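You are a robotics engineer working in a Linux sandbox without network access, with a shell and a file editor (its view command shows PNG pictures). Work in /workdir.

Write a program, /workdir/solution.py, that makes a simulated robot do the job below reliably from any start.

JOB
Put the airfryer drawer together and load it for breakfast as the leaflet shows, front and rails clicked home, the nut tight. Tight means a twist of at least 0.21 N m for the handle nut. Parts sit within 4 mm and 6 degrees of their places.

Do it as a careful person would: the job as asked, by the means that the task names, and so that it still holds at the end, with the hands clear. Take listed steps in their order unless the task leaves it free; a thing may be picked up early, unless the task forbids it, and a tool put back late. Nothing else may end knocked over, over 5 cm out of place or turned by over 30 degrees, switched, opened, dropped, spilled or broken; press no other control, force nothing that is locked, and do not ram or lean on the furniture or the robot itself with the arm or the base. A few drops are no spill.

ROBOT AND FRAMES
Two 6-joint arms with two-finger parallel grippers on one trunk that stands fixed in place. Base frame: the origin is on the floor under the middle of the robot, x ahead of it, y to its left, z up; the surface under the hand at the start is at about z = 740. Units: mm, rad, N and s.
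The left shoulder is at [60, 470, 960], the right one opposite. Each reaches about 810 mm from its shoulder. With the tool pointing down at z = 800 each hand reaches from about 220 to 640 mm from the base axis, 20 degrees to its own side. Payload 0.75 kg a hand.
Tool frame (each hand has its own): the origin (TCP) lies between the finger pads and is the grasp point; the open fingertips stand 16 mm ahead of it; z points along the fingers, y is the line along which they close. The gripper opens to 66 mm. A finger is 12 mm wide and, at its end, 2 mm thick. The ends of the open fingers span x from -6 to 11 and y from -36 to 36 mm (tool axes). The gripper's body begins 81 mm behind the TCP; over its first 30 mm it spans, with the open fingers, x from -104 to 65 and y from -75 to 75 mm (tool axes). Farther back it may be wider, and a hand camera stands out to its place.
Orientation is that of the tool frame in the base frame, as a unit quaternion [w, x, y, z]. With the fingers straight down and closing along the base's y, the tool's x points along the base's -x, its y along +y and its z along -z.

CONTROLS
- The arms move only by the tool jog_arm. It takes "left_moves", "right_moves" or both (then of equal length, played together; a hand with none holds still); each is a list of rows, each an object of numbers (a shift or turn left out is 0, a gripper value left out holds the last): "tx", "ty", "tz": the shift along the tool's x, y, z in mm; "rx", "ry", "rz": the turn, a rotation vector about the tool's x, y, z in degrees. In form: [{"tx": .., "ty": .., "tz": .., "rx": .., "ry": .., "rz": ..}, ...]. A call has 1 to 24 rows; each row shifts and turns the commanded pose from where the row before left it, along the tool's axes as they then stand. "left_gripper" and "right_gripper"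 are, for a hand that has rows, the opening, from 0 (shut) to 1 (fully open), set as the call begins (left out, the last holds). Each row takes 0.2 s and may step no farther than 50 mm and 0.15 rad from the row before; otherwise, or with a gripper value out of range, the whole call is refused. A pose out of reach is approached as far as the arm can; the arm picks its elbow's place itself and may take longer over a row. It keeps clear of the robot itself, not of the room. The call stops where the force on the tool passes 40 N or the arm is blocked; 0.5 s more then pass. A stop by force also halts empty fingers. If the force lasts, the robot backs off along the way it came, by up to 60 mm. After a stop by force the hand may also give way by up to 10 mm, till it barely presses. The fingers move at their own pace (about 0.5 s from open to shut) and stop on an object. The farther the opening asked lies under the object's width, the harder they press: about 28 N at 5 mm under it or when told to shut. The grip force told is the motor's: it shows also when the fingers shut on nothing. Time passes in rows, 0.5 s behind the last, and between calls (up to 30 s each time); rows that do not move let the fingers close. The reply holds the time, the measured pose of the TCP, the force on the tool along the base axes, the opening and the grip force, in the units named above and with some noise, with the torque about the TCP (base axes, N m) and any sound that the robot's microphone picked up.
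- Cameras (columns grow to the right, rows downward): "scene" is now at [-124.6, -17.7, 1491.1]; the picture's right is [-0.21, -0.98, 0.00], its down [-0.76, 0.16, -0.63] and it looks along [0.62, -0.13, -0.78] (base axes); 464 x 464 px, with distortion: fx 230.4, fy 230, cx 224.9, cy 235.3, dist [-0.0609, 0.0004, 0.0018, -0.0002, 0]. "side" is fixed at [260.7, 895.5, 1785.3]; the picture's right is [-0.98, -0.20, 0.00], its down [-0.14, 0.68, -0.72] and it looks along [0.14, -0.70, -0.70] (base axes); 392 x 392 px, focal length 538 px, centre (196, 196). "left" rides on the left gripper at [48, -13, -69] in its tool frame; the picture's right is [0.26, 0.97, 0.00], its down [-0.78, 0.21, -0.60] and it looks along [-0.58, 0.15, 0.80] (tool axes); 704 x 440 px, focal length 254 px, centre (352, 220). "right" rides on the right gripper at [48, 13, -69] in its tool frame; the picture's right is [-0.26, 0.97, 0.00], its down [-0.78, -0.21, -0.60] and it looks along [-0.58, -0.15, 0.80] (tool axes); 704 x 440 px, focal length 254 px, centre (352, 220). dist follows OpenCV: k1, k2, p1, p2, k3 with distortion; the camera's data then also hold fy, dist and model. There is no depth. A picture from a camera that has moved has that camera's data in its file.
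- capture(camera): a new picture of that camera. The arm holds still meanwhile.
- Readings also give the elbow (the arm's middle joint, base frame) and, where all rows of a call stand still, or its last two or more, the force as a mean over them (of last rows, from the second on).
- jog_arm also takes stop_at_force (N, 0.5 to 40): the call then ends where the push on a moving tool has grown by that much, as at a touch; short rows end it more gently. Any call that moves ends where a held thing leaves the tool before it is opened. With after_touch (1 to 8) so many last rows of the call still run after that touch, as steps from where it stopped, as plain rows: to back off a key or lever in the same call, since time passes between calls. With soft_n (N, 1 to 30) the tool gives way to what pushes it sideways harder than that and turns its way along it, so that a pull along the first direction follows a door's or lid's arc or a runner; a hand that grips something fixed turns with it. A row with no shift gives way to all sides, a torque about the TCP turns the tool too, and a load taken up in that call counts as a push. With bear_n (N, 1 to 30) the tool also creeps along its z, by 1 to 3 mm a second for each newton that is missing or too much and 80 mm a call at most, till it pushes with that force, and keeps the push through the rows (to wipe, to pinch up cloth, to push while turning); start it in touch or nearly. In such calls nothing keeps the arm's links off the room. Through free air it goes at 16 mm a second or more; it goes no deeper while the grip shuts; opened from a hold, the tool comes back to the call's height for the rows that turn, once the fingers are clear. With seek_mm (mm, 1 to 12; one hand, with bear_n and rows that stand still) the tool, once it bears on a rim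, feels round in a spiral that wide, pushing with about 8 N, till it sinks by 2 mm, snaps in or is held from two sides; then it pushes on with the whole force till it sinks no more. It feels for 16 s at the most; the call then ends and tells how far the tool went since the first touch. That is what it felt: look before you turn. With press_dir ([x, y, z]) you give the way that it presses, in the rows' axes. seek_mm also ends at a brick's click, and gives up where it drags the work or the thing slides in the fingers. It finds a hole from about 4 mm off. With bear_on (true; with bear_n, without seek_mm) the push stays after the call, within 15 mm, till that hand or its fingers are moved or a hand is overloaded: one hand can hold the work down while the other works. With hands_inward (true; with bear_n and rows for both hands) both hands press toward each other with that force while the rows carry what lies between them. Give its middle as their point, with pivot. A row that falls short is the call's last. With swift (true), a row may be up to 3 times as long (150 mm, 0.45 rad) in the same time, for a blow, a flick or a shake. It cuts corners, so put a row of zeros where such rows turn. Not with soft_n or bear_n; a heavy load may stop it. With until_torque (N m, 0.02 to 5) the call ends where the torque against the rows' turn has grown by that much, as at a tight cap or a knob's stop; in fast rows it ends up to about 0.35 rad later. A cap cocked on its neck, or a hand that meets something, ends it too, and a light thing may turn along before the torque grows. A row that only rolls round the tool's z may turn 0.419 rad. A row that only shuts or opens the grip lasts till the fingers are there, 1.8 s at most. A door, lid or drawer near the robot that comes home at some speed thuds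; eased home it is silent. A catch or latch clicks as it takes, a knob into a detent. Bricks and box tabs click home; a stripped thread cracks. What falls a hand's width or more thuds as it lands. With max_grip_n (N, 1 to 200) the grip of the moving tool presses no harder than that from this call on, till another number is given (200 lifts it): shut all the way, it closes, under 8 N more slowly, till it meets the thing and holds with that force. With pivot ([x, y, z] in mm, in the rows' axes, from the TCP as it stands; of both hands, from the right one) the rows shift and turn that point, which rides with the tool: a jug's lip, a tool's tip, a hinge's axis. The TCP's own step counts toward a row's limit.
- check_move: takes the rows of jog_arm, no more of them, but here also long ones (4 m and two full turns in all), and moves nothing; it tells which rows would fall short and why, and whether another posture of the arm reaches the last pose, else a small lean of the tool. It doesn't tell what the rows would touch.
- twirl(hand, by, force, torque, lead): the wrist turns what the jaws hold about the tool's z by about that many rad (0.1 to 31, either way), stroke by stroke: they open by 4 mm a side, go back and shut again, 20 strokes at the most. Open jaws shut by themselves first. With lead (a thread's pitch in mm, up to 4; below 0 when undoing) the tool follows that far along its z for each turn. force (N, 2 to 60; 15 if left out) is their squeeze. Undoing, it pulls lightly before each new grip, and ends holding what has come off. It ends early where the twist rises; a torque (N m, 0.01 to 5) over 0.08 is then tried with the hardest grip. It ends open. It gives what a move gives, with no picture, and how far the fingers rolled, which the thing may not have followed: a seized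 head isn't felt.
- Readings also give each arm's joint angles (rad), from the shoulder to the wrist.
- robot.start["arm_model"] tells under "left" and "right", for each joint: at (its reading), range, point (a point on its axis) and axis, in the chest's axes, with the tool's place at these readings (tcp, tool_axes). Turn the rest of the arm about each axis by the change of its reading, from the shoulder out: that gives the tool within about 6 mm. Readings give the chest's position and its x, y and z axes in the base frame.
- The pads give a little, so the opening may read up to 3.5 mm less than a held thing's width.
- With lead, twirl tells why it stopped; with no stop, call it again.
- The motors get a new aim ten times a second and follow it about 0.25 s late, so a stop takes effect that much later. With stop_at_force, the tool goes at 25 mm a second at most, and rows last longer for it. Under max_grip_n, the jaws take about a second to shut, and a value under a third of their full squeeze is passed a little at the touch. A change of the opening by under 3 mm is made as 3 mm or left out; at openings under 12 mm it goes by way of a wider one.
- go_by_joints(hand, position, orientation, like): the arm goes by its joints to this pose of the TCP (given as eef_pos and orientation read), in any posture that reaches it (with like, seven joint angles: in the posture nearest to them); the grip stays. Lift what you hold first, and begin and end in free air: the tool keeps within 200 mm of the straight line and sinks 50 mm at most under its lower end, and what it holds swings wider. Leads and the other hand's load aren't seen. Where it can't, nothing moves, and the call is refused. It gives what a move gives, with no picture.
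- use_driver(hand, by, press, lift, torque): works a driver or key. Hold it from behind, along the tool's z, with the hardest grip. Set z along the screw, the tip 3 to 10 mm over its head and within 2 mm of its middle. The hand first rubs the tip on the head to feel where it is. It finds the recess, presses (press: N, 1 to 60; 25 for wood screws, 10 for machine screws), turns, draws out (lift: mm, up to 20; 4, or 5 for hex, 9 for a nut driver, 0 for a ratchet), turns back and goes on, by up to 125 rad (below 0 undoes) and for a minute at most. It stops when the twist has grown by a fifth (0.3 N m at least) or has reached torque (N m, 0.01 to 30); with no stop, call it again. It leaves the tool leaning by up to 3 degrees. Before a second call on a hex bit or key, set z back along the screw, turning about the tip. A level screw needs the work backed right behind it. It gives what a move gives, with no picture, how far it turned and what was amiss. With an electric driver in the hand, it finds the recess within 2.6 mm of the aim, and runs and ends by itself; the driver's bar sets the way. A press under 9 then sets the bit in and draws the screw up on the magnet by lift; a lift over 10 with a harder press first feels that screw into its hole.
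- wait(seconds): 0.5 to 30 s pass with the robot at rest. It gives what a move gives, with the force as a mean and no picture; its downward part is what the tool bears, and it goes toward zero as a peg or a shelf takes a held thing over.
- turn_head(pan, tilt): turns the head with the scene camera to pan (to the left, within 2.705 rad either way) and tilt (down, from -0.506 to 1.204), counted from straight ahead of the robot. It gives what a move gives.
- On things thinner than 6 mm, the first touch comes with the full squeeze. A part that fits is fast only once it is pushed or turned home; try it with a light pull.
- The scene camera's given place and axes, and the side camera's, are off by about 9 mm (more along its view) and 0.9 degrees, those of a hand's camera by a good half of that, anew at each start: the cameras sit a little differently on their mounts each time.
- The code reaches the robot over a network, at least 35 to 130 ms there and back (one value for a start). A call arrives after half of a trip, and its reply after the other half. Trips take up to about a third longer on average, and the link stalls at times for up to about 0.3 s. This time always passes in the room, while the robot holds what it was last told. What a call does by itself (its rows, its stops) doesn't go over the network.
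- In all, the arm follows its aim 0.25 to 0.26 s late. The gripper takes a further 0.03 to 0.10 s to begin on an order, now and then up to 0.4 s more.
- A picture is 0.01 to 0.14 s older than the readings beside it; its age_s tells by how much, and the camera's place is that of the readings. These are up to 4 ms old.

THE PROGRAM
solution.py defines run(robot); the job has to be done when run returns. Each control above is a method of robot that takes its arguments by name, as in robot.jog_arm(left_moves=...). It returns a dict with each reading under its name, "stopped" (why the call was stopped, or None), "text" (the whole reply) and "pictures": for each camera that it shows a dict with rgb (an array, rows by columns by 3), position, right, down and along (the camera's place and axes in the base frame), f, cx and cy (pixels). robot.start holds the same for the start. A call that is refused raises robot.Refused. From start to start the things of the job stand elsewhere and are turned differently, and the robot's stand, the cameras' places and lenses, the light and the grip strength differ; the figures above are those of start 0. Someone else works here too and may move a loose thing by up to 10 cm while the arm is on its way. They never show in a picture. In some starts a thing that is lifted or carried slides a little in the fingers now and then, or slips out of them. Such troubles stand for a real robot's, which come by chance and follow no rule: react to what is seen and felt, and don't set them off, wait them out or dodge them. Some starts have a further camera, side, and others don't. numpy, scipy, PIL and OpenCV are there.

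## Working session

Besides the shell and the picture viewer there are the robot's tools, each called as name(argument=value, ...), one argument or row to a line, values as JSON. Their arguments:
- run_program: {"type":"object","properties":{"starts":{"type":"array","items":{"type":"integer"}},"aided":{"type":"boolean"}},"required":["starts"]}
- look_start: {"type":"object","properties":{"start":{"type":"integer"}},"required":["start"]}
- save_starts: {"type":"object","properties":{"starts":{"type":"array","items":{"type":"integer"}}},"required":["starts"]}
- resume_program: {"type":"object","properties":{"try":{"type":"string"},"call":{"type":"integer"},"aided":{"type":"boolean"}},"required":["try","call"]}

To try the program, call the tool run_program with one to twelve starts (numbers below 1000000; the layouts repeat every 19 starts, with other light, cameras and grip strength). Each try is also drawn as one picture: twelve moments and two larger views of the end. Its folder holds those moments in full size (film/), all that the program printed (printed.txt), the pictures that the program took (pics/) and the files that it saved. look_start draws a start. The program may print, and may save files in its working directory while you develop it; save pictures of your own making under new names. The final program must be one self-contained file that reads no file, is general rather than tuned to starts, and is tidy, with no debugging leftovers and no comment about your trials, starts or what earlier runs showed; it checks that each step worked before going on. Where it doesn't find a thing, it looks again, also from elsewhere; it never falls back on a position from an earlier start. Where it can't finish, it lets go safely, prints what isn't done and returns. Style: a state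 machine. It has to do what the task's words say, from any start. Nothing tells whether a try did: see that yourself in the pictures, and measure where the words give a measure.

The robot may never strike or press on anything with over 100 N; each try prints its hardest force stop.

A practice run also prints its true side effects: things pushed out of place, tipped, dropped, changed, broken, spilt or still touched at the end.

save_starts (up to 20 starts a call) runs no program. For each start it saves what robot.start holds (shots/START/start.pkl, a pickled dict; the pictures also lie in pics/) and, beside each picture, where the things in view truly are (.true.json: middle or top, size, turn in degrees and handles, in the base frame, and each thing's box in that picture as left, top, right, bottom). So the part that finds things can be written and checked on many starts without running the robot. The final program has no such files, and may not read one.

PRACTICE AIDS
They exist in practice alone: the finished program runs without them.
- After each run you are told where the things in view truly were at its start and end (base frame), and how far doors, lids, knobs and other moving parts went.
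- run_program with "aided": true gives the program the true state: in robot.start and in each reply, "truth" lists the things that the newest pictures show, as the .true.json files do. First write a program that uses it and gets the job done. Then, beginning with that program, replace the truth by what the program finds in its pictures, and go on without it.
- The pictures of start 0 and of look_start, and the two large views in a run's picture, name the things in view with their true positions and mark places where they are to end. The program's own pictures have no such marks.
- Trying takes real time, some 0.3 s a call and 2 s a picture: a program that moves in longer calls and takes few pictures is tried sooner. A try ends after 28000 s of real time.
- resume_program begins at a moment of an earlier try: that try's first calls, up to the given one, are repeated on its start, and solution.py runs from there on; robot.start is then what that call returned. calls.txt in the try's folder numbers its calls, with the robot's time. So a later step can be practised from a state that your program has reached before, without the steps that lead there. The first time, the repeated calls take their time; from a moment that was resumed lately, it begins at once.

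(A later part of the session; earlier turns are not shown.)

```bash
cd /workdir; cat src/k_plan.py
```

```text
# ---------------------------------------------------------------- planning how a part gets to its place

REGRASP = 3.
FAN = np.array([rz(a)[:2, 0] for a in np.arange(16) * np.pi / 8], np.float32)


class Plan:
    """A hand takes a part with a grasp, perhaps passes it on at a meeting, and it ends at target."""

    def __init__(self, cost, part, hand, grasp, twin, target, meeting=None, second=None):
        self.cost, self.part, self.hand, self.grasp, self.start = cost, part, hand, grasp, part.T @ twin
        self.target, self.meeting, self.second, self.final = target, meeting, second, False


def cheapest(*plans):
    return min((plan for plan in plans if plan), key=lambda plan: plan.cost, default=None)


def in_order(costs, most):
    """The indices of the lowest finite costs, the lowest first."""
    order = np.argsort(costs, axis=None)[:most]
    return zip(*np.unravel_index(order[np.isfinite(costs.ravel()[order])], costs.shape))


def efforts(hand, grasps, poses, rise, taking=False):
    """For each pose of a part and each grasp, how awkward it is to hold or take the part there, and so high above."""
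    T = np.asarray(poses)[:, None] @ np.array([grasp.take if taking else grasp.T for grasp in grasps])
    costs, near = np.full(T.shape[:2], np.inf), hand.arm.stretch(T) < REACH
    costs[near] = strain(hand, T[near])
    if rise:
        costs[near] += np.where(np.isfinite(strain(hand, lifted(T[near], rise))), 0, np.inf)
    return costs


def try_seats(world):
    """Notes for each seat the cost of each grasp, by the room that the parts before it leave to the fingers."""
    near = [(world.pan.shape, np.eye(4))]
    for part in world.leaflet:
        T, costs = part.seat.on(np.eye(4)), []
        for grasp in GRASPS[part.kind.name]:
            room = min(least_gap(hand_bodies(backed(T @ grasp.T, way), grasp.release), near, 6., 1.) for way in (0, 25))
            costs.append(grasp.cost + (6 - room) / 4 if grasp.seats and room >= 1 else np.inf)
        part.seat.costs = np.array(costs)
        near.append((part.shape, T))


def seating_efforts(hand, part, seats, chosen=True):
    """For each pose of its seat and each chosen grasp, how awkward it is to put a part in."""
    grasps, usable = GRASPS[part.kind.name], np.flatnonzero(np.isfinite(part.seat.costs) & chosen)
    costs = np.full((len(seats), len(grasps)), np.inf)
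    costs[:, usable] = efforts(hand, [grasps[g] for g in usable], seats, part.seat.entry + 22)
    return costs + part.seat.costs


def tightness(world, hand, part, T, grasp, near, taking=False):
    """A cost for how little room the fingers have to take or leave a part at T; infinite if there is none."""
    room, tool, width = (6., T @ grasp.take, grasp.opening) if taking else (6., T @ grasp.T, grasp.release)
    near = near + [(other.shape, T @ inv(part.T) @ other.T) for other in world.things if other.rides_on(part)]
    for way in (0, 25):
        bodies = hand.bodies(backed(tool, way), width)
        room = least_gap(bodies, near, room, .5)
        if room < .5 or not world.clear(bodies, [(world.board.shape, world.board.T)] + [(part.shape, T)] * (not grasp.inside), .2):
            return np.inf
    return (6 - room) / 4


def neighbours(world, part):
    return world.obstacles(but=(part, world.board), hands=())


def takes(world, part, hand):
    """For each grasp, the cost of taking a part from where it lies, and the twin of its pose that serves best."""
    grasps, twins, known, near = GRASPS[part.kind.name], part.kind.twins, {}, neighbours(world, part)
    if part.carried:
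        return np.array([0 if grasp is hand.grasp else np.inf for grasp in grasps]), twins[:1] * len(grasps)
    costs = .5 * efforts(hand, grasps, part.T @ np.array(twins), 35, taking=True)
    for k, g in zip(*np.nonzero(np.isfinite(costs))):
        key = np.round(twins[k] @ grasps[g].take + .0123, 2).tobytes()
        if key not in known:
            known[key] = tightness(world, hand, part, part.T @ twins[k], grasps[g], near, taking=True)
        costs[k, g] += known[key]
    return costs.min(0), [twins[k] for k in costs.argmin(0)]


def plan_direct(world, part, starts, targets, ends):
    """The best way for one hand; starts holds what takes tells, and ends the costs by target and grasp, for each hand."""
    grasps, near, best = GRASPS[part.kind.name], neighbours(world, part), None
    for hand, (costs, twins) in starts.items():
        total = costs + ends[hand]
        for t, g in in_order(total, 250):
            if best and total[t, g] >= best.cost:
                break
            cost = total[t, g] + tightness(world, hand, part, targets[t], grasps[g], near)
            if np.isfinite(cost):
                best = cheapest(best, Plan(cost, part, hand, grasps[g], twins[g], targets[t]))
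    return best


def meetings(part):
    """Poses of a part in the air between the hands."""
    return np.array([pose((x, 0, 960), rz(yaw * DEG) @ ry(pitch * DEG) @ rx(roll * DEG)) @ pose(-part.kind.middle)
                     for x in (330, 400) for yaw in range(0, 360, 30) for pitch in (-25, 0, 25) for roll in range(0, 360, 45)])


def plan_handover(world, part, starts, targets, ends):
    """The best way on which one hand passes a part to the other."""
    grasps, places, near, best = GRASPS[part.kind.name], meetings(part), neighbours(world, part), None
    there = {hand: efforts(hand, grasps, places, 0) for hand in world.hands.values()}
    tips, wrists = np.array([(grasp.point, apply(grasp.T, (-20, 0, -100))) for grasp in grasps]).swapaxes(0, 1)
    crowded = (np.linalg.norm(tips - tips[:, None], axis=2) < 30) | (np.linalg.norm(wrists - wrists[:, None], axis=2) < 155)
    for giver, (costs, twins) in starts.items():
        taker = world.other(giver)
        giving, taking = there[giver] + costs, there[taker] + ends[taker].min(0) + REGRASP
        pairs = np.array([(column[:, None] + taking).min(0) for column in giving.T])
        for a, b in in_order(np.where(crowded, np.inf, pairs), 1500):
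            if best and pairs[a, b] >= best.cost:
                break
            first, second = grasps[a], grasps[b]
            place = places[np.argmin(giving[:, a] + taking[:, b])]
            if all(least_gap(giver.bodies(backed(place @ first.T, one), first.opening),
                             taker.bodies(backed(place @ second.T, other), second.opening), 12, 12) >= 12
                   for one, other in ((0, 0), (0, 30), (30, 0))):
                for t, in in_order(ends[taker][:, b], 10):
                    cost = (pairs[a, b] + ends[taker][t, b] - ends[taker][:, b].min()
                            + tightness(world, taker, part, targets[t], second, near))
                    if np.isfinite(cost):
                        best = cheapest(best, Plan(cost, part, giver, first, twins[a], targets[t], place, second))
    return best


def plan_way(world, part, starts, targets, ends):
    plan = plan_direct(world, part, starts, targets, ends)
    if part.kind.passable and not (part.slid and part.carried) and (plan is None or plan.cost > REGRASP + 1):
        plan = cheapest(plan, plan_handover(world, part, starts, targets, ends))
    return plan


def ground(corners, step=12.):
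    """Points all over the ground that lies under a convex body."""
    rim = cv2.convexHull(corners[:, :2].astype(np.float32))[:, 0].astype(float)
    edge = np.vstack([np.linspace(a, b, int(np.linalg.norm(b - a) / step) + 2)[:-1] for a, b in zip(rim, np.roll(rim, -1, 0))])
    points = np.vstack([edge.mean(0) + (edge - edge.mean(0)) * share for share in (1, .66, .33)])
    return points[np.unique(np.round(points / step * 2), axis=0, return_index=True)[1]]


def grounds(world, but):
    """The ground that each loose part takes up, and the rack."""
    taken = {part: ground(apply(part.T, part.shape.all)) for part in world.parts
             if part.found and part is not but and not part.rides_on(but) and not part.carried}
    taken[world.board] = ground(apply(world.board.T, np.vstack(world.board.shape.corners[1:])))
    return taken


def ground_gaps(corners, poses, points):
    """How far the ground under a convex body keeps from points, in each of many upright poses."""
    reach = (corners[:, :2] @ FAN.T).max(0).astype(np.float32)
    gaps = []
    for T in np.array_split(poses, len(poses) * len(points) // 20000 + 1):
        local = ((points - T[:, None, :2, 3]) @ T[:, :2, :2]).astype(np.float32)
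        gaps.append((np.tensordot(FAN, local, (1, 2)) - reach[:, None, None]).max(0).min(1))
    return np.concatenate(gaps)


def free_spots(world, part, reserved):
    """Upright poses of a part on each half of the board, clear of the others and of reserved ground, and a cost for each."""
    B, taken = world.board.T, [reserved, *grounds(world, part).values()]
    corners = .75 * box(*np.c_[part.shape.low, part.shape.high].ravel())
    spots = [(part.came_from, 8.)] if part.carried and part.came_from is not None else []
    for half in (1, -1):
        draws, found = world.rng.uniform((0, -1, -1), 1, (2500, 3)) * [half * BOARD_HALF[0], BOARD_HALF[1], np.pi], []
        for scatter in (1., .5, 0.):
            seen_as = nudged(part.kind.rests[0][0], np.c_[draws[:, :2], np.zeros((len(draws), 3)), draws[:, 2]])
            on_board = corners @ seen_as[:, :2, :3].transpose(0, 2, 1) + seen_as[:, None, :2, 3]
            usable = np.all(np.abs(on_board) < BOARD_HALF - 10, (1, 2)) & ((B @ seen_as)[:, 0, 3] < 630)
            draws, poses = draws[usable], B @ seen_as[usable]
            room = np.min([ground_gaps(part.shape.all, poses, points) for points in taken], 0)
            found += [(T, np.square(max(0, 45 - gap) / 18)) for T, gap in zip(poses, room) if gap > 12]
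            if len(found) > 150:
                break
            best = draws[distinct(draws * [1, 1, part.shape.radius], room, 30, 40)]
            draws = np.repeat(best, 25, 0) + world.rng.normal(size=(25 * len(best), 3)) * scatter * [15, 15, .25]
        spots += sorted(found, key=lambda spot: spot[1])[:220]
    return np.array([T for T, _ in spots]), np.array([cost for _, cost in spots])


def plan_aside(world, part, starts, seatings, reserved, station):
    """The best way to set a part down upright where it is out of the way, and easily taken once the pan is at its station."""
    spots, costs = free_spots(world, part, reserved)
    if not len(spots):
        return None
    grasps, hands = GRASPS[part.kind.name], list(starts)
    there = {hand: .5 * efforts(hand, grasps, spots, 35) for hand in hands}
    by_detour = min(each.min() for each in seatings.values()) + 2 * REGRASP if part.detours < 2 else np.inf
    onward = np.array([there[hand] + np.minimum(seatings[hand], by_detour) for hand in hands])
    near = [(world.pan.shape, station)] + [(other.shape, other.seat.on(station)) for other in world.leaflet[:world.leaflet.index(part)][:2]]
    for k, spot in enumerate(spots):
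        costs[k] += next((onward[h, k, g] for h, g in in_order(onward[:, k], 8)
                          if least_gap(hands[h].bodies(spot @ grasps[g].take, grasps[g].opening), near, 12., 12.) >= 12), np.inf)
    from_above = [grasp.cost if grasp.T[2, 2] < -.3 else np.inf for grasp in grasps]
    return plan_way(world, part, starts, spots, {hand: there[hand] + from_above + costs[:, None] for hand in hands})


def on_its_face(part):
    return part.kind.name == 'front' and part.parent is None and part.T[2, 0] < -.9


def rocking(T):
    """The poses of a front that lies on its face at T as it is rocked back over the edge of its boss."""
    edge, heading = np.array([37.5, 0, 22.5]), rz(np.arctan2(-T[0, 1], T[1, 1]))
    foot = np.r_[apply(T, edge)[:2], apply(T, KINDS['front'].shape.all)[:, 2].min()]
    return [T] + [pose(foot, heading @ ry(tilt * DEG)) @ pose(-edge) for tilt in range(90, 49, -10)]


def sliding(T):
    """The poses of a front that lies on its face at T as it is pushed along by its foot."""
    return [pose(way * T[:3, 2] * [1, 1, 0]) @ T for way in range(0, 51, 10)]


def poking(T, poke):
    """The poses of the tool whose fingertips rock it or push it so."""
    steps = rocking(T) if poke in ROCKS else sliding(T)
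    return np.array([pose(apply(step, poke.point) - apply(T, poke.point)) @ backed(T @ poke.T, 6) for step in steps])


def plan_poking(world, front):
    """The best way to rock back a front that lies on its face, where no grasp takes it, or else to give it room for that."""
    near = neighbours(world, front)
    for pokes, end in ((ROCKS, rocking(front.T)[-1]), (SHOVES, sliding(front.T)[-1])):
        if front.detours < 6 and least_gap([(front.shape, end)], near, 6., 6.) >= 6:
            plans = [Plan(poke.cost + strain(hand, tools).max(), front, hand, poke, np.eye(4), end)
                     for hand in world.hands.values() for poke in pokes for tools in [poking(front.T, poke)]
                     if all(world.clear(hand.bodies(T, 0.), near, 6.) for T in tools)]
            plan = cheapest(*(plan for plan in plans if np.isfinite(plan.cost)))
            if plan:
                return plan
    return None


def plan_clearing(world, part, way, wanted=()):
    """The best way to take a part out of the way on which the pan is to be dragged, and off other ground that is wanted."""
    if on_its_face(part):
        return plan_poking(world, part)
    starts = {hand: takes(world, part, hand) for hand in world.hands.values()}
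    seatings = {hand: np.minimum(seating_efforts(hand, part, [part.seat.on(way[-1])]), 20) for hand in starts}
    reserved = np.vstack([ground(apply(T, world.pan.shape.all), 25) for T in way] + [drawer_ground(way[-1], part), *wanted])
    return plan_aside(world, part, starts, seatings, reserved, way[-1])


def plan_fitting(world, part):
    """The best way to put a part into its seat, or else somewhere from where it can be put there."""
    if on_its_face(part):
        return plan_poking(world, part)
    starts, near = {hand: takes(world, part, hand) for hand in world.hands.values()}, neighbours(world, part)
    seatings = {hand: seating_efforts(hand, part, [part.seat.T]) for hand in starts}
    for hand, costs in seatings.items():
        for g in np.flatnonzero(np.isfinite(costs)):
            costs[0, g] += np.inf if np.isinf(tightness(world, hand, part, part.seat.T, GRASPS[part.kind.name][g], near)) else 0
    plan = (plan_direct if world.binds(part) else plan_way)(world, part, starts, [part.seat.T], seatings)
    if plan:
        plan.final = True
    awkward = plan is None or plan.cost > REGRASP + min(costs.min() for costs in seatings.values()) + 1
    if awkward and part.detours < 6 and not world.binds(part):
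        detour = plan_aside(world, part, starts, seatings, drawer_ground(world.pan.T, part), world.pan.T)
        if detour:
            detour.cost += REGRASP + 2 * part.detours
        plan = cheapest(plan, detour)
    return plan


def plan_making_room(world, part):
    """The best way to take away one of the nearest loose parts without which there would be a way for this one."""
    others = [other for other in world.parts if other.found and other.parent is None and other.detours < 4
              and other not in (part, world.pan, *world.spits)]
    plan, hidden = None, []
    for other in sorted(others, key=lambda other: np.linalg.norm(other.middle - part.middle)):
        hidden.append(other)
        other.found = False
        plan = plan_fitting(world, part)
        if plan:
            break
    for other in hidden:
        other.found = True
    if plan is None:
        return None
    wanted = [ground(apply(T, part.shape.all)) for T in (plan.start, plan.target)]
    hidden.sort(key=lambda other: ground_gaps(other.shape.all, other.T[None], np.vstack(wanted))[0])
    return next(filter(None, (plan_clearing(world, other, [world.pan.T], wanted) for other in hidden[:3])), None)


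# ---------------------------------------------------------------- planning where the pan goes

DRAWER = np.vstack([box(-95, 118, -85, 85, 0, 1), box(118, 222, -20, 20, 0, 1)])
STRIDE, SWING, FIRST_DRAG, SECOND_DRAG = 20., 15 * DEG, 1.2, 14.
CLEARING = {'rail': 1., 'mould': 2., 'nut': 2., 'handle': 2.5, 'front': 9., 'plate': 5., 'spit': 30., 'board': 99.}
DETOUR = {'rail': .5, 'mould': 3., 'nut': 3., 'handle': 3., 'front': 4., 'plate': 8., 'spit': 6.}


def elbow_room(part):
    """How far a loose part should lie from the drawer."""
    return 42. if part.kind.name == 'rail' else 16.


def drawer_ground(T, part):
    """The ground on which a part is not to be put with the drawer at T."""
    return ground(apply(T, (DRAWER[:, None] + np.c_[FAN, np.zeros(len(FAN))] * (elbow_room(part) - 8)).reshape(-1, 3)))


def nut_grips(seat):
    """The two poses of the tool from which the nut is turned, with the fingers clear of the front."""
    return np.array([seat @ pose((0, 0, 13), rz(a) @ DOWN) @ pose(-PAD * UP) for a in (np.pi, 0)])


def fitting_costs(world, part, poses):
    """How awkward it would be to put a part in with the pan in each of many poses, with one grasp or by a detour."""
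    seats, least, direct, anyhow = part.seat.on(poses), part.seat.costs.min(), [], []
    hands = sorted(world.hands.values(), key=lambda hand: np.linalg.norm(hand.arm.shoulder - part.middle))
    all_round = part.kind.period == 0 or not part.found
    for hand in hands[:1] if all_round else hands:
        taking = np.where(part.seat.costs < least + 1.05, 0, np.inf) if all_round else takes(world, part, hand)[0]
        seating = seating_efforts(hand, part, seats, np.isfinite(taking) | (part.seat.costs < least + 1.05))
        direct.append((taking + seating).min(1))
        anyhow.append(seating.min(1))
    return np.minimum(np.min(direct, 0), np.min(anyhow, 0) + DETOUR[part.kind.name] * (1 + part.stuck)) - least


def station_costs(world, poses):
    """How awkward the work that is left would be with the pan in each of many poses. It may be dragged on before it is loaded."""
    building, costs = (sum((np.minimum(fitting_costs(world, part, poses), 25 * (1 + part.stuck)) * (1.5 if part.seat.feel else 1)
                            for part in parts if not part.seated), np.zeros(len(poses)))
                       for parts in (world.leaflet[:3], world.leaflet[3:]))
    if not world.nut_tight:
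        grips = nut_grips(world.nut.seat.on(poses))
        turning = np.min([strain(hand, grips).min(0) for hand in world.hands.values()], 0)
        costs = np.minimum(costs, costs.min() + SECOND_DRAG + (costs - costs.min()) / 20) + building + np.minimum(turning, 30)
    seen_as = inv(world.board.T) @ poses
    pressed = np.array([(112, 0, 0), (-70, 78, 0), (70, 78, 0), (-70, -78, 0), (70, -78, 0)])[:, None]
    beyond = np.abs(np.sum(seen_as[:, :2, :3] * pressed[:, None], -1) + seen_as[:, :2, 3]) - BOARD_HALF
    return costs + np.maximum(beyond.max((0, 2)) + 4, 0) / 3


def plan_drag(world, fixed, reluctance, hemmed=None):
    """The way on which the pan is best dragged to where both hands can work in it, or else away from a part that it
    hems in, and the parts that are in that way."""
    pan, start = world.pan, world.pan.T
    origin = np.r_[start[:2, 3], yaw_of(start)]
    xs = range(min(0, int((355 - origin[0]) / STRIDE)), max(3, int((520 - origin[0]) / STRIDE) + 1))
    ys = range(min(-3, int((-160 - origin[1]) / STRIDE)), max(3, int((160 - origin[1]) / STRIDE)) + 1)
    nodes = list(itertools.product(xs, ys, range(24)))
    index, places = {node: k for k, node in enumerate(nodes)}, origin + np.array(nodes) * [STRIDE, STRIDE, SWING]
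    poses = nudged(pose((0, 0, BOARD_TOP)), np.c_[places[:, :2], np.zeros((len(nodes), 3)), places[:, 2]])
    first, taken = index[0, 0, 0], grounds(world, pan)
    body = np.vstack([apply(inv(start) @ thing.T, thing.shape.all) for thing in world.things if thing is pan or thing.rides_on(pan)])
    gone = np.linalg.norm(places[:, :2] - origin[:2], axis=1) + 100 * np.abs(wrap(places[:, 2] - origin[2]))
    gaps = np.array([ground_gaps(body, poses, points) for points in taken.values()])
    blocked, narrow = gaps < np.minimum(16, gaps[:, first, None] - 1 + .05 * gone), np.clip(1 - gaps / 36, 0, 1)
    behind = np.max((inv(world.board.T) @ poses)[:, 1] @ np.c_[body, np.ones(len(body))].T, 1)
    allowed = (behind < max(behind[first] + 5, BOARD_HALF[1] + 40)) & (places[:, 0] < max(origin[0], 600) + 1)
    if hemmed:
        stations = np.flatnonzero(gaps[list(taken).index(hemmed)] > 55)
        endings, crowded = dict.fromkeys(stations, 0.), dict(zip(stations, blocked[:, stations].T))
    else:
        stations = np.flatnonzero((places[:, 0] < 480) & (np.abs(places[:, 1]) < 100) | (np.arange(len(nodes)) == first))
        endings = dict(zip(stations, station_costs(world, poses[stations])))
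        crowded = dict(zip(stations, np.array([ground_gaps(DRAWER, poses[stations], points) < elbow_room(thing)
                                               for thing, points in taken.items()]).T))
    prices = np.array([CLEARING['board' if thing in (*fixed, hemmed) else thing.kind.name] for thing in taken])
    queue, reached, best = [(0., first, first, np.zeros(len(taken), bool))], {}, (np.inf, first, np.zeros(len(taken), bool))
    offers = {first: 0.}
    while queue and queue[0][0] < best[0]:
        cost, k, before, moved = heapq.heappop(queue)
        if k in reached:
            continue
        reached[k] = before
        if k in endings:
            total = cost + endings[k] + prices @ (crowded[k] & ~moved)
            best = (total, k, moved | crowded[k]) if total < best[0] else best
        for step in itertools.product((-1, 0, 1), repeat=3):
            n = index.get((nodes[k][0] + step[0], nodes[k][1] + step[1], (nodes[k][2] + step[2]) % 24))
            if n is not None and n not in reached and allowed[n]:
                far = 1 + max(0, places[n, 0] - 450) / 80
                offer = (cost + .04 * np.hypot(step[0], step[1]) + .07 * far * abs(step[2]) + reluctance * (k == first)
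                         + prices @ (blocked[:, n] & ~moved) + .15 * narrow[:, n] @ ~moved)
                if offer < offers.get(n, np.inf):
                    offers[n] = offer
                    heapq.heappush(queue, (offer, n, k, moved | blocked[:, n]))
    way = [best[1]]
    while way[-1] != first:
        way.append(reached[way[-1]])
    blockers = [thing for thing, moved in zip(taken, best[2]) if moved and thing not in (*fixed, hemmed)]
    return poses[way[::-1]], sorted(blockers, key=lambda thing: -CLEARING[thing.kind.name])


def hems_in(T, part):
    """Whether the pan at T leaves the fingers little room beside a part."""
    return ground_gaps(KINDS['pan'].shape.all, T[None], ground(apply(part.T, part.shape.all)))[0] < 42


def plan_pull(world, way):
    """The hand and the grasp that take the pan farthest along its way, and the part of the way that they cover."""
    pan, near, options = world.pan, neighbours(world, world.pan), []
    for hand in world.hands.values():
        grasps = GRASPS['pan']
        costs = efforts(hand, grasps, way, 5) + [grasp.cost for grasp in grasps]
        costs[0, np.isinf(efforts(hand, grasps, way[:1], 35)[0])] = np.inf
        rolls = hand.arm.solve(way[:, None] @ np.array([grasp.T for grasp in grasps]))
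        costs[1:][np.abs(np.diff(rolls, axis=0)).max(2) > .8] = np.inf
        worst = np.maximum.accumulate(costs)
        merits = .5 * worst - np.arange(len(way))[:, None] * 4 / len(way)
        for k, g in in_order(merits[1:], 400):
            options.append((merits[k + 1, g], len(options), hand, grasps[g], k + 2))
    for _, _, hand, grasp, n in sorted(options):
        if all(np.isfinite(tightness(world, hand, pan, T, grasp, near, taking=True)) for T in way[:n]):
            return hand, grasp, way[1:n]
    raise Trouble('neither hand can get hold of the pan')
```

```bash
cd /workdir; cat src/d_arm.py src/i_move.py src/j_grasp.py
```

```text
# ---------------------------------------------------------------- an arm: kinematics and friction

UPPER_ARM, FOREARM, HAND = np.array([59.55, 0., 300.]), 300., 199.8
UPPER, CROOK, REACH = np.linalg.norm(UPPER_ARM), np.arctan2(UPPER_ARM[0], UPPER_ARM[2]), 598.
JOINT_LOW = np.array([-3., -1.75, .1, -2.6, .12, -3.])
JOINT_HIGH = np.array([3., 1.18, 3.05, 2.6, 2.15, 3.])
STIFFNESS = np.array([43., 265., 227., 10., 37., 10.])
DOWN = np.diag([-1., 1., -1.])
OPEN = 66.
HAND_POINTS = np.array([(x, y, -90) for x in (-104, -48, 8, 65) for y in (-75, -25, 25, 75) if abs(x + 20) > 60 or abs(y) > 60]
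                       + [(x, y, -170) for x in (-50, 50) for y in (-55, 55)]
                       + [(0, k * y, z) for k in (1, -1) for y, z in ((35, 16), (65, -40))], float)


class Trouble(Exception):
    """A step didn't go as planned."""


class Arm:
    """One arm, in the terms of its own readings. Its moves allow for the sag and the friction of its joints."""

    def __init__(self, rig, side):
        self.rig, self.side = rig, side
        self.sign = 1 if side == 'right' else -1
        self.shoulder = np.array([60., -470. * self.sign, 960.])
        self.q, self.width, self.twist, self.fresh = None, OPEN, 0., False
        self.aim, self.bias, self.in_step = None, np.zeros(6), False

    def chain(self, q):
        """The tool's pose, and the axis of each joint with a point on it."""
        R0 = rz(q[0])
        R1 = R0 @ ry(q[1])
        R2 = R1 @ ry(q[2])
        R3 = R2 @ rz(q[3])
        R4 = R3 @ ry(q[4])
        elbow = self.shoulder + R1 @ UPPER_ARM
        wrist = elbow + R2[:, 2] * FOREARM
        return (pose(wrist + R4[:, 2] * HAND, R4 @ rz(q[5])),
                np.array([UP, R0[:, 1], R0[:, 1], R2[:, 2], R3[:, 1], R4[:, 2]]),
                np.array([self.shoulder, self.shoulder, elbow, wrist, wrist, wrist]))

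    def forward(self, q):
        return self.chain(q)[0]

    def forearm(self, T):
        q = self.solve(T)
        return pose(self.shoulder + rz(q[0]) @ ry(q[1]) @ UPPER_ARM, rz(q[0]) @ ry(q[1] + q[2]))

    def stretch(self, T):
        """How far the wrist is from the shoulder with the tool at T, which may be many poses."""
        return np.linalg.norm(T[..., :3, 3] - T[..., :3, 2] * HAND - self.shoulder, axis=-1)

    def solve(self, T, near=None):
        """The joint angles that put the tool at T; the rolls may pass their limits to stay near the given angles."""
        x, y, z = np.moveaxis(T[..., :3, 3] - T[..., :3, 2] * HAND - self.shoulder, -1, 0)
        bend = np.arccos(np.clip((x * x + y * y + z * z - UPPER ** 2 - FOREARM ** 2) / (2 * UPPER * FOREARM), -1, 1))
        q0, q2 = np.arctan2(y, x), bend + CROOK
        q1 = np.arctan2(np.hypot(x, y), z) - CROOK - np.arctan2(FOREARM * np.sin(bend), UPPER + FOREARM * np.cos(bend))
        c0, s0, c, s = (f(a)[..., None] for a in (q0, q1 + q2) for f in (np.cos, np.sin))
        out, aside, up = c0 * T[..., 0, :3] + s0 * T[..., 1, :3], c0 * T[..., 1, :3] - s0 * T[..., 0, :3], T[..., 2, :3]
        under, along = c * out - s * up, s * out + c * up
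        q = np.stack([q0, q1, q2, np.arctan2(aside[..., 2], under[..., 2]), np.arccos(np.clip(along[..., 2], -1, 1)),
                      np.arctan2(along[..., 1], -along[..., 0])], -1)
        return q if near is None else near + wrap(q - near)

    @staticmethod
    def span(q):
        """How far the wrist is from the shoulder at these joint angles."""
        return np.sqrt(UPPER ** 2 + FOREARM ** 2 + 2 * UPPER * FOREARM * np.cos(np.maximum(q[..., 2] - CROOK, 0)))

    def trunk_gap(self, T):
        """How far the hand keeps from the robot's trunk and the arm's pedestal with the tool at T, which may be many poses."""
        X = HAND_POINTS @ T[..., :3, :3].swapaxes(-1, -2) + T[..., None, :3, 3]
        trunk = np.maximum(X[..., 0] - 185, X[..., 2] - 830)
        pedestal = np.maximum(np.linalg.norm(X[..., :2] - self.shoulder[:2], axis=-1) - 99, X[..., 2] - 940)
        return np.minimum(trunk, pedestal).min(-1)

    def reaches(self, T, q, spare=0.):
        return (max(self.stretch(T) - 4, self.span(q)) < REACH - spare and np.all(q > JOINT_LOW) and np.all(q < JOINT_HIGH)
                and self.trunk_gap(T) > 3 * spare)

    def read(self, reply):
        self.q = self.solve(pose(reply[self.side + '_eef_pos'], from_quaternion(reply[self.side + '_orientation'])))
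        self.width, self.fresh = reply[self.side + '_grip_width'], True
        self.twist = -self.forward(self.q)[:3, 2] @ reply[self.side + '_wrist_torque']

    def slack(self, q):
        """How far each joint's aim lies from it in the middle of its friction, and the half width of that."""
        upper, fore, hand = np.sin(q[1] + .196), np.sin(q[1] + q[2]), np.hypot(*self.forward(q)[:2, 2])
        shoulder, elbow = 21.5 * upper + 6.5 * fore + 3.3 * hand, 9 * fore + 4 * hand
        return (np.array([0, -shoulder, -elbow, 0, -3, 0]) / 1000,
                np.array([4.5, 4.6 + .38 * abs(shoulder), 6, 2.3, 1.2, 4.5]) / 1000)

    def rows_to(self, aims):
        """The rows that take the command through these joint angles."""
        rows, aims = [], aims[::-1]
        while aims:
            step = inv(self.forward(self.aim)) @ self.forward(aims[-1])
            shift, turn = step[:3, 3], rotvec(step[:3, :3])
            n = int(max(np.linalg.norm(shift) / 45, np.linalg.norm(turn) / .14)) + 1
            if n > 1:
                aims += list(np.linspace(aims[-1], self.aim, n + 1)[1:-1])
            else:
                rows.append(dict(zip(('tx', 'ty', 'tz', 'rx', 'ry', 'rz'), map(float, np.r_[shift, turn / DEG]))))
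                self.aim = aims.pop()
        return rows

    def jog(self, rows, **how):
        """Plays rows; tells why they were stopped or fell short, if they did."""
        for k in range(0, len(rows), 24):
            reply = self.rig.call('jog_arm', **{self.side + '_moves': rows[k:k + 24]}, **how)
            if reply['stopped']:
                self.lose_step()
                return reply['stopped']
            if 'out of reach' in reply['text']:
                self.lose_step()
                self.fall_in_step()
                return 'the pose is out of reach'
        return None

    def follow(self, path, settle=False, **how):
        """Goes through the joint angles of path. With settle, the joints end in the middle of their friction."""
        lean, last, aims = np.zeros(6), self.q, []
        for q in path:
            lean = np.clip(lean + (q - last) / .002, -1, 1)
            sag, band = self.slack(q)
            aims.append(q + sag + self.bias + band * lean)
            last = q
        if settle:
            aims += [aims[-1], aims[-1], aims[-1] - band * lean * [1, 1, 1, 0, 0, 0]]
        start = self.q
        stopped = self.jog(self.rows_to(aims), **how)
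        if not stopped:
            moved = np.abs(self.q - start) > .002
            self.bias += np.where(moved, .6, .3) * np.clip(path[-1] - self.q, -.03, .03) * [1, 1, 1, .5, .5, .5]
        return stopped

    def lose_step(self):
        """A stop leaves the command at the measured pose."""
        self.aim, self.in_step = self.q, False

    def fall_in_step(self):
        """Gives the arm an absolute command for the place where it is, which ends any push."""
        bias = self.bias * self.in_step
        aim = self.q + self.slack(self.q)[0] + bias
        T = self.forward(aim)
        like = np.insert(aim * [self.sign, 1, 1, self.sign, 1, self.sign], 2, 0)
        try:
            self.rig.call('go_by_joints', hand=self.side, position=T[:3, 3].tolist(),
                          orientation=to_quaternion(T[:3, :3]), like=like.tolist())
            self.aim, self.bias, self.in_step = aim, bias, True
        except Trouble:
            self.in_step = False

    def give(self, force):
        """Which way the command has to lie from the tool for it to press with a force, as the joints are soft."""
        T, axes, points = self.chain(self.q)
        levers = np.cross(axes, T[:3, 3] - points)
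        return unit(levers.T @ (levers @ force / STIFFNESS))

    def bear(self, force, way, rows, **how):
        """Lets the tool creep along a way until it presses with force while it plays rows, and eases off again."""
        way = self.forward(self.q)[:3, :3].T @ way
        self.rig.call('jog_arm', **{self.side + '_moves': rows}, bear_n=force, press_dir=way.tolist(), **how)
        self.aim = self.q
        self.fall_in_step()

    def grip(self, width, squeeze=200., rows=({'tz': 0},), **how):
        return self.jog(list(rows), **{self.side + '_gripper': float(np.clip(width / OPEN, 0, 1))}, max_grip_n=squeeze, **how)

    def roll(self, width, squeeze, wait, angle, steps, **how):
        """Sets the grip, waits some rows for the fingers, and turns the tool about its own z."""
        self.aim = self.aim + [0, 0, 0, 0, 0, angle]
        return self.grip(width, squeeze, [{'tz': 0}] * wait + [{'rz': float(angle / DEG / steps)}] * steps, **how)


class Rig:
    """The robot: both arms, and whether its microphone has heard a catch take."""

    def __init__(self, robot):
        self.robot, self.clicked = robot, False
        self.arms = {side: Arm(self, side) for side in ('left', 'right')}
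        for arm in self.arms.values():
            arm.read(robot.start)
            arm.aim = arm.q + arm.slack(arm.q)[0]

    def call(self, control, **arguments):
        try:
            reply = getattr(self.robot, control)(**arguments)
        except self.robot.Refused as refusal:
            raise Trouble(f'{control} was refused: {refusal}')
        for arm in self.arms.values():
            if arm.side + '_eef_pos' in reply:
                arm.read(reply)
        self.clicked |= any(sound in str(reply.get('heard')) for sound in ('snap', 'click'))
        return reply
# ---------------------------------------------------------------- moving a hand among the things

def lifted(T, height):
    return pose(height * UP) @ T


def apart(A, B):
    """How far two poses are apart, a turn counting as its way at 100 mm."""
    d = between(A, B)
    return max(np.linalg.norm(d[:3]), 100 * np.linalg.norm(d[3:]))


class Mover:
    """Takes one hand to true poses, and looks through its camera."""

    def __init__(self, world, hand):
        self.world, self.hand, self.arm = world, hand, hand.arm

    def bodies(self, T):
        """The hand and its load with the tool at T."""
        shift = T @ inv(self.hand.T)
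        return self.hand.bodies(T) + [(thing.shape, shift @ thing.T) for thing in self.world.things if thing.rides_on(self.hand)]

    def joints(self, T):
        """The joint angles for T, which is first drawn toward the shoulder if it's too far away."""
        while self.arm.stretch(T) > 596:
            T = pose(2 * unit((self.arm.shoulder - apply(T, (0, 0, -HAND))) * [1, 1, .2])) @ T
        return self.hand.joints_for(T)

    def sampled(self, a, b, step):
        n = int(max(apart(self.arm.forward(a), self.arm.forward(b)) / step, np.abs(b - a).max() * 150 / step)) + 1
        return list(np.linspace(a, b, n + 1)[1:])

    def ascent(self, T, q, height, step):
        """The joint angles from q, at which the tool is at T, straight up to a height."""
        path = [q]
        for rise in np.linspace(0, height - T[2, 3], int((height - T[2, 3]) / step) + 2)[1:] if height > T[2, 3] else ():
            path.append(np.clip(path[-1] + wrap(self.joints(lifted(T, rise)) - path[-1]), JOINT_LOW, JOINT_HIGH))
        return path

    def route(self, goal, step):
        """A free way to the joint angles goal, as low as may be: up, across and down."""
        world, hand = self.world, self.hand
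        obstacles = world.obstacles(but=[hand])
        ends = [hand.T, hand.pose_at(goal)]
        rooms = [world.room(self.bodies(T), obstacles) for T in ends]
        trunk = min(15., self.arm.trunk_gap(np.array(ends)).min() - 4)

        def free(path, growth):
            for q in path[::max(1, int(24 / step))]:
                T = hand.pose_at(q)
                need = min(20., *(room - 2 + max(growth * apart(T, end), apart(T, end) / 4 - 40) for room, end in zip(rooms, ends)))
                if self.arm.trunk_gap(T) < trunk or not world.clear(self.bodies(T), obstacles, need):
                    return False
            return True

        low = min(T[2, 3] for T in ends)
        for height in (0, low + 35, low + 70, low + 110, low + 160, 1080):
            up, down = (self.ascent(T, q, height, step) for T, q in zip(ends, (self.arm.q, goal)))
            across = self.sampled(up[-1], down[-1], step)
            if free(across, .15) and free(up[1:] + down[1:], 0):
                return up[1:] + up[-1:] * (len(up) > 1) + across + down[::-1]
        return None

    def reach_one(self, goals):
        """Goes through free air to the first of some joint angles to which it finds a way, and tells whether there is one."""
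        for goal in itertools.islice(goals, 5):
            path = self.route(goal, 22. if self.hand.held else 36.)
            if path:
                stopped = self.arm.follow(path, settle=True)
                if stopped:
                    raise Trouble(f'the {self.arm.side} hand was stopped on its way: {stopped}')
                return True
        return False

    def line(self, goal, step):
        """The joint angles along a straight line from the tool's pose to goal."""
        start, path = self.hand.T, [self.arm.q]
        n = int(apart(start, goal) / step) + 1
        for k in range(1, n + 1):
            path.append(self.hand.joints_for(blend(start, goal, k / n), path[-1]))
        return path[1:]

    def glide(self, goal, step=10., settle=True, **how):
        """Goes straight to goal; tells why it was stopped, if it was."""
        return self.arm.follow(self.line(goal, step), settle=settle, **how)

    def come_to(self, goal, within=.7, tries=4):
        """Goes to a goal nearby until the readings agree with it, and tells whether it came near. If not, it pushes no longer."""
        bias = self.arm.bias.copy()
        for _ in range(tries):
            if apart(self.hand.T, goal) < within or self.glide(goal, 6.):
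                break
        if apart(self.hand.T, goal) < 5:
            return True
        self.arm.bias = bias
        self.arm.fall_in_step()
        return False

    def go_aside(self):
        """Holds the hand up at its own side, out of the other's way, and tells whether it got there."""
        T = pose((450, -430 * self.arm.sign, 1150), ry(-80 * DEG) @ DOWN)
        there = apart(self.arm.forward(self.arm.q), T) < 40 or self.reach_one([self.arm.solve(T)])
        if not self.arm.in_step:
            self.arm.fall_in_step()
        return there

    def face(self, target, distance, heights=(90, 75, 60), across=None):
        """Turns the camera on target, with the picture's width along the direction across if one is given."""
        world, hand = self.world, self.hand

        def cost(view):
            T, q, (height, _) = view
            wide = T[:3, :3] @ hand.camera.local[:3, 0]
            askew = 0 if across is None else 2 * np.arccos(min(1, abs(wide @ across)))
            return abs(heights[0] - height) / 25 + askew + .4 * abs(q[3]) + .25 * np.abs(q - self.arm.q).sum()

        if self.arm.width < OPEN - 5:
            self.arm.grip(OPEN)
        obstacles = world.obstacles(but=[hand])
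        views = sorted(world.views(hand, target, distance, heights), key=cost)[:40]
        return self.reach_one(q for T, q, _ in views if world.clear(self.bodies(T), obstacles, 20))

    def watch(self, part, base):
        """Puts the camera where it can best tell how a part stands to the one that is to take it, if it can.
        Over the trunk the hand is easily shut in by the other."""
        world, hand, now = self.world, self.hand, self.arm.q
        obstacles, other, options = world.obstacles(but=[hand]), world.other(hand).bodies(), {}
        for distance in (230, 310, 400):
            views = world.views(hand, (part.middle + base.middle) / 2, distance, (28, 42, 58), range(0, 360, 45))
            for T, q, way in sorted(views, key=lambda view: np.abs(view[1] - now).sum() + 2 * abs(view[1][3])):
                if (way in options or q[4] < .3 or abs(q[3]) > 1.9 or not world.clear(hand.bodies(T), obstacles, 25)
                        or least_gap(hand.bodies(T), other, 70, 70) < 70):
                    continue
                self.arm.q = q
                cost = np.log(vagueness(world, hand.camera.picture, part, base)) + .05 * np.abs(q - now).sum()
                options[way] = cost + .5 * hand.misgivings(T) + .5 * (T[0, 3] < 230), q
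                self.arm.q = now
            if len(options) > 5:
                break
        return self.reach_one(q for _, q in sorted(options.values(), key=lambda option: option[0]))


def vagueness(world, picture, part, base):
    """About how far off a picture from its camera's present place would leave the part's foot, sideways of base.
    A dark outline hardly shows before either of them."""
    at = np.c_[np.eye(3), -skew(part.T[:3, 3] - CENTRE)][:2]
    total, eye = 0, picture.camera.T[:3, 3]
    for thing in (part, base):
        about = np.linalg.inv(twist(thing.middle))
        H = about.T @ np.diag(spread(4., 3.) ** -2.) @ about
        edges = world.in_view(picture, thing)
        if len(edges):
            beyond = eye + 3 * (apply(thing.T, edges.point) - eye)
            backed_by = [one.shape.hides(apply(inv(one.T), eye), apply(inv(one.T), beyond), -1.) for one in (part, base)]
            J, weight = Trace(picture, thing, edges).J, edges.weight * np.where((edges.tone < 0) & np.any(backed_by, 0), .1, 1)
            H += J.T @ (J * weight[:, None]) / (1 + weight.sum() / 60)
        total += np.trace(at @ np.linalg.solve(H, at.T))
    return np.sqrt(total)
# ---------------------------------------------------------------- ways to hold the parts

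PAD = np.array([1.5, 0., 10.])


class Grasp:
    """The tool's pose in a part's frame, with the pads on point and closing along across.

    The fingers lean by tilt from the direction toward; they open by spare to take the part, and by slack at the least
    to let it go. Only some grasps serve to put the part into its seat; some have one finger inside the part, and in some
    the fingertips bear on a step of it. Some take the part askew about its x, and it turns straight as they shut.
    Flat faces lie true against the pads, so such a part can lean less between them."""

    def __init__(self, point, across, toward, tilt, width, spare, cost=0., squeeze=200., seats=True, inside=False, bears=False,
                 askew=0., slack=9., leans=1.):
        along = rot(across * tilt * DEG) @ toward
        R = np.c_[np.cross(across, along), across, along]
        self.T, self.point = pose(point - R @ PAD, R), np.array(point, float)
        self.take = pose(self.point) @ pose(R=rx(askew * DEG)) @ pose(-self.point) @ self.T
        self.width, self.opening, self.squeeze, self.seats = width, min(OPEN, width + spare), squeeze, seats
        self.release, self.inside, self.bears, self.leans = width + slack, inside, bears, leans
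        self.cost = cost + (tilt / 40) ** 2 + abs(askew) / 15

    def play(self, shift, turn, lever):
        """The errors of the pose of a part that may have shifted and turned so far between the pads."""
        return hinged(spread(shift, np.multiply(turn, (self.leans, 1, 1))), lever)


def pinches(points, directions, width, spare, toward=(-UP,), most=50, cost=lambda point: 0., **how):
    return [Grasp(point, k * across, way, tilt, width, spare, cost(point), **how) for point in points for across in directions
            for way in toward for k in (1, -1) for tilt in range(-most, most + 1, 10)]


AROUND = [rz(a * DEG) @ EX for a in range(0, 180, 15)]
HANDLE_END = pinches([(68, 0, 10)], [EY], 24.4, 18, cost=lambda p: 1.5, seats=False)
ROCKS, SHOVES = (pinches([point], [EY, UP], 0., 30, [ry(-10 * DEG) @ EX], 20) for point in ((-9.8, 0, 10), (4, 0, -13)))
GRASPS = {
    'pan': (pinches([(x, k * 78.5, 64) for x in (0, -50, 50) for k in (1, -1)], [EY], 3., 22, cost=lambda p: abs(p[0]) / 80)
            + pinches([(k * 93.5, y, 64) for y in (0, -40, 40) for k in (1, -1)], [EX], 3., 22, cost=lambda p: abs(p[1]) / 80)),
    'front': (pinches([(0, y, 76) for y in (0, -20, 20)], [EX], 19.6, 14, cost=lambda p: abs(p[1]) / 20, slack=6., leans=.14)
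              + pinches([(25, 0, 34)], [EY], 27., 16, [ry(-15 * DEG) @ -EX], seats=False)),
    'handle': [grasp for askew in (0, -18, 18) for grasp in
               pinches([(32, 0, 9), (32, 0, 13)], [EY], 24.4, 16, cost=lambda p: (p[2] - 9) / 6, askew=askew)] + HANDLE_END,
    'nut': pinches([(0, 0, 10)], AROUND, 29.4, 16, most=30),
    'plate': pinches([(0, 0, 39)], [EX], 7.8, 20) + pinches([(0, 0, 39)], [EY], 29.2, 18, cost=lambda p: .3),
    'mould': [grasp for a in range(0, 360, 15) for R in [rz(a * DEG)] for grasp in
              pinches([R @ (21.1, 0, 33)], [R @ ry(6 * DEG) @ EX], 4., 16, [R @ ry(6 * DEG) @ -UP], 30, inside=True)],
    'rail': (pinches([(x, 0, 11) for x in (0, -40, 40)], [EY], 11., 16, cost=lambda p: abs(p[0]) / 25, leans=.3)
             + pinches([(0, 0, 14)], [EY], 11., 9, cost=lambda p: 1., leans=.3)
             + pinches([(0, 0, 24.5)], [EY], 3.8, 14, cost=lambda p: 2.5, bears=True)
             + [grasp for k in (1, -1) for grasp in
                pinches([(x, k * 2.5, 13) for x in (0, -40, 40)], [UP], 26., 14, [-k * EY], 40, seats=False)]),
    'spit': pinches([(0, y, .5) for y in (0, -20, 20)], [EX], 22., 10, cost=lambda p: abs(p[1]) / 20, squeeze=4.)}


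def strain(hand, T):
    """How awkward it is for a hand to be at each of many poses; infinite where it can't."""
    arm = hand.arm
    q = arm.solve(T) - hand.known.x[hand.offset]
    span, trunk = np.maximum(arm.span(q), arm.stretch(T) - 4), np.full(T.shape[:-2], np.inf)
    usable = (span < REACH - 5) & np.all((q > JOINT_LOW + .1) & (q < JOINT_HIGH - .1), -1)
    near = usable & (np.minimum(T[..., 0, 3], T[..., 0, 3] - 170 * T[..., 0, 2]) < 320)
    trunk[near] = arm.trunk_gap(T[near])
    cost = ((np.maximum(0, span - 540) / 50) ** 2 + (np.maximum(0, span - 570) / 12) ** 2 + (np.maximum(0, 30 - trunk) / 12) ** 2
            + (q[..., 3] / 1.5) ** 2 + (q[..., 5] / 2.8) ** 4 + (np.maximum(0, .6 - q[..., 4]) / .3) ** 2)
    return np.where(usable & (trunk > 0), cost + 2 * hand.misgivings(T), np.inf)


def backed(T, way):
    return T @ pose((0, 0, -way))
```

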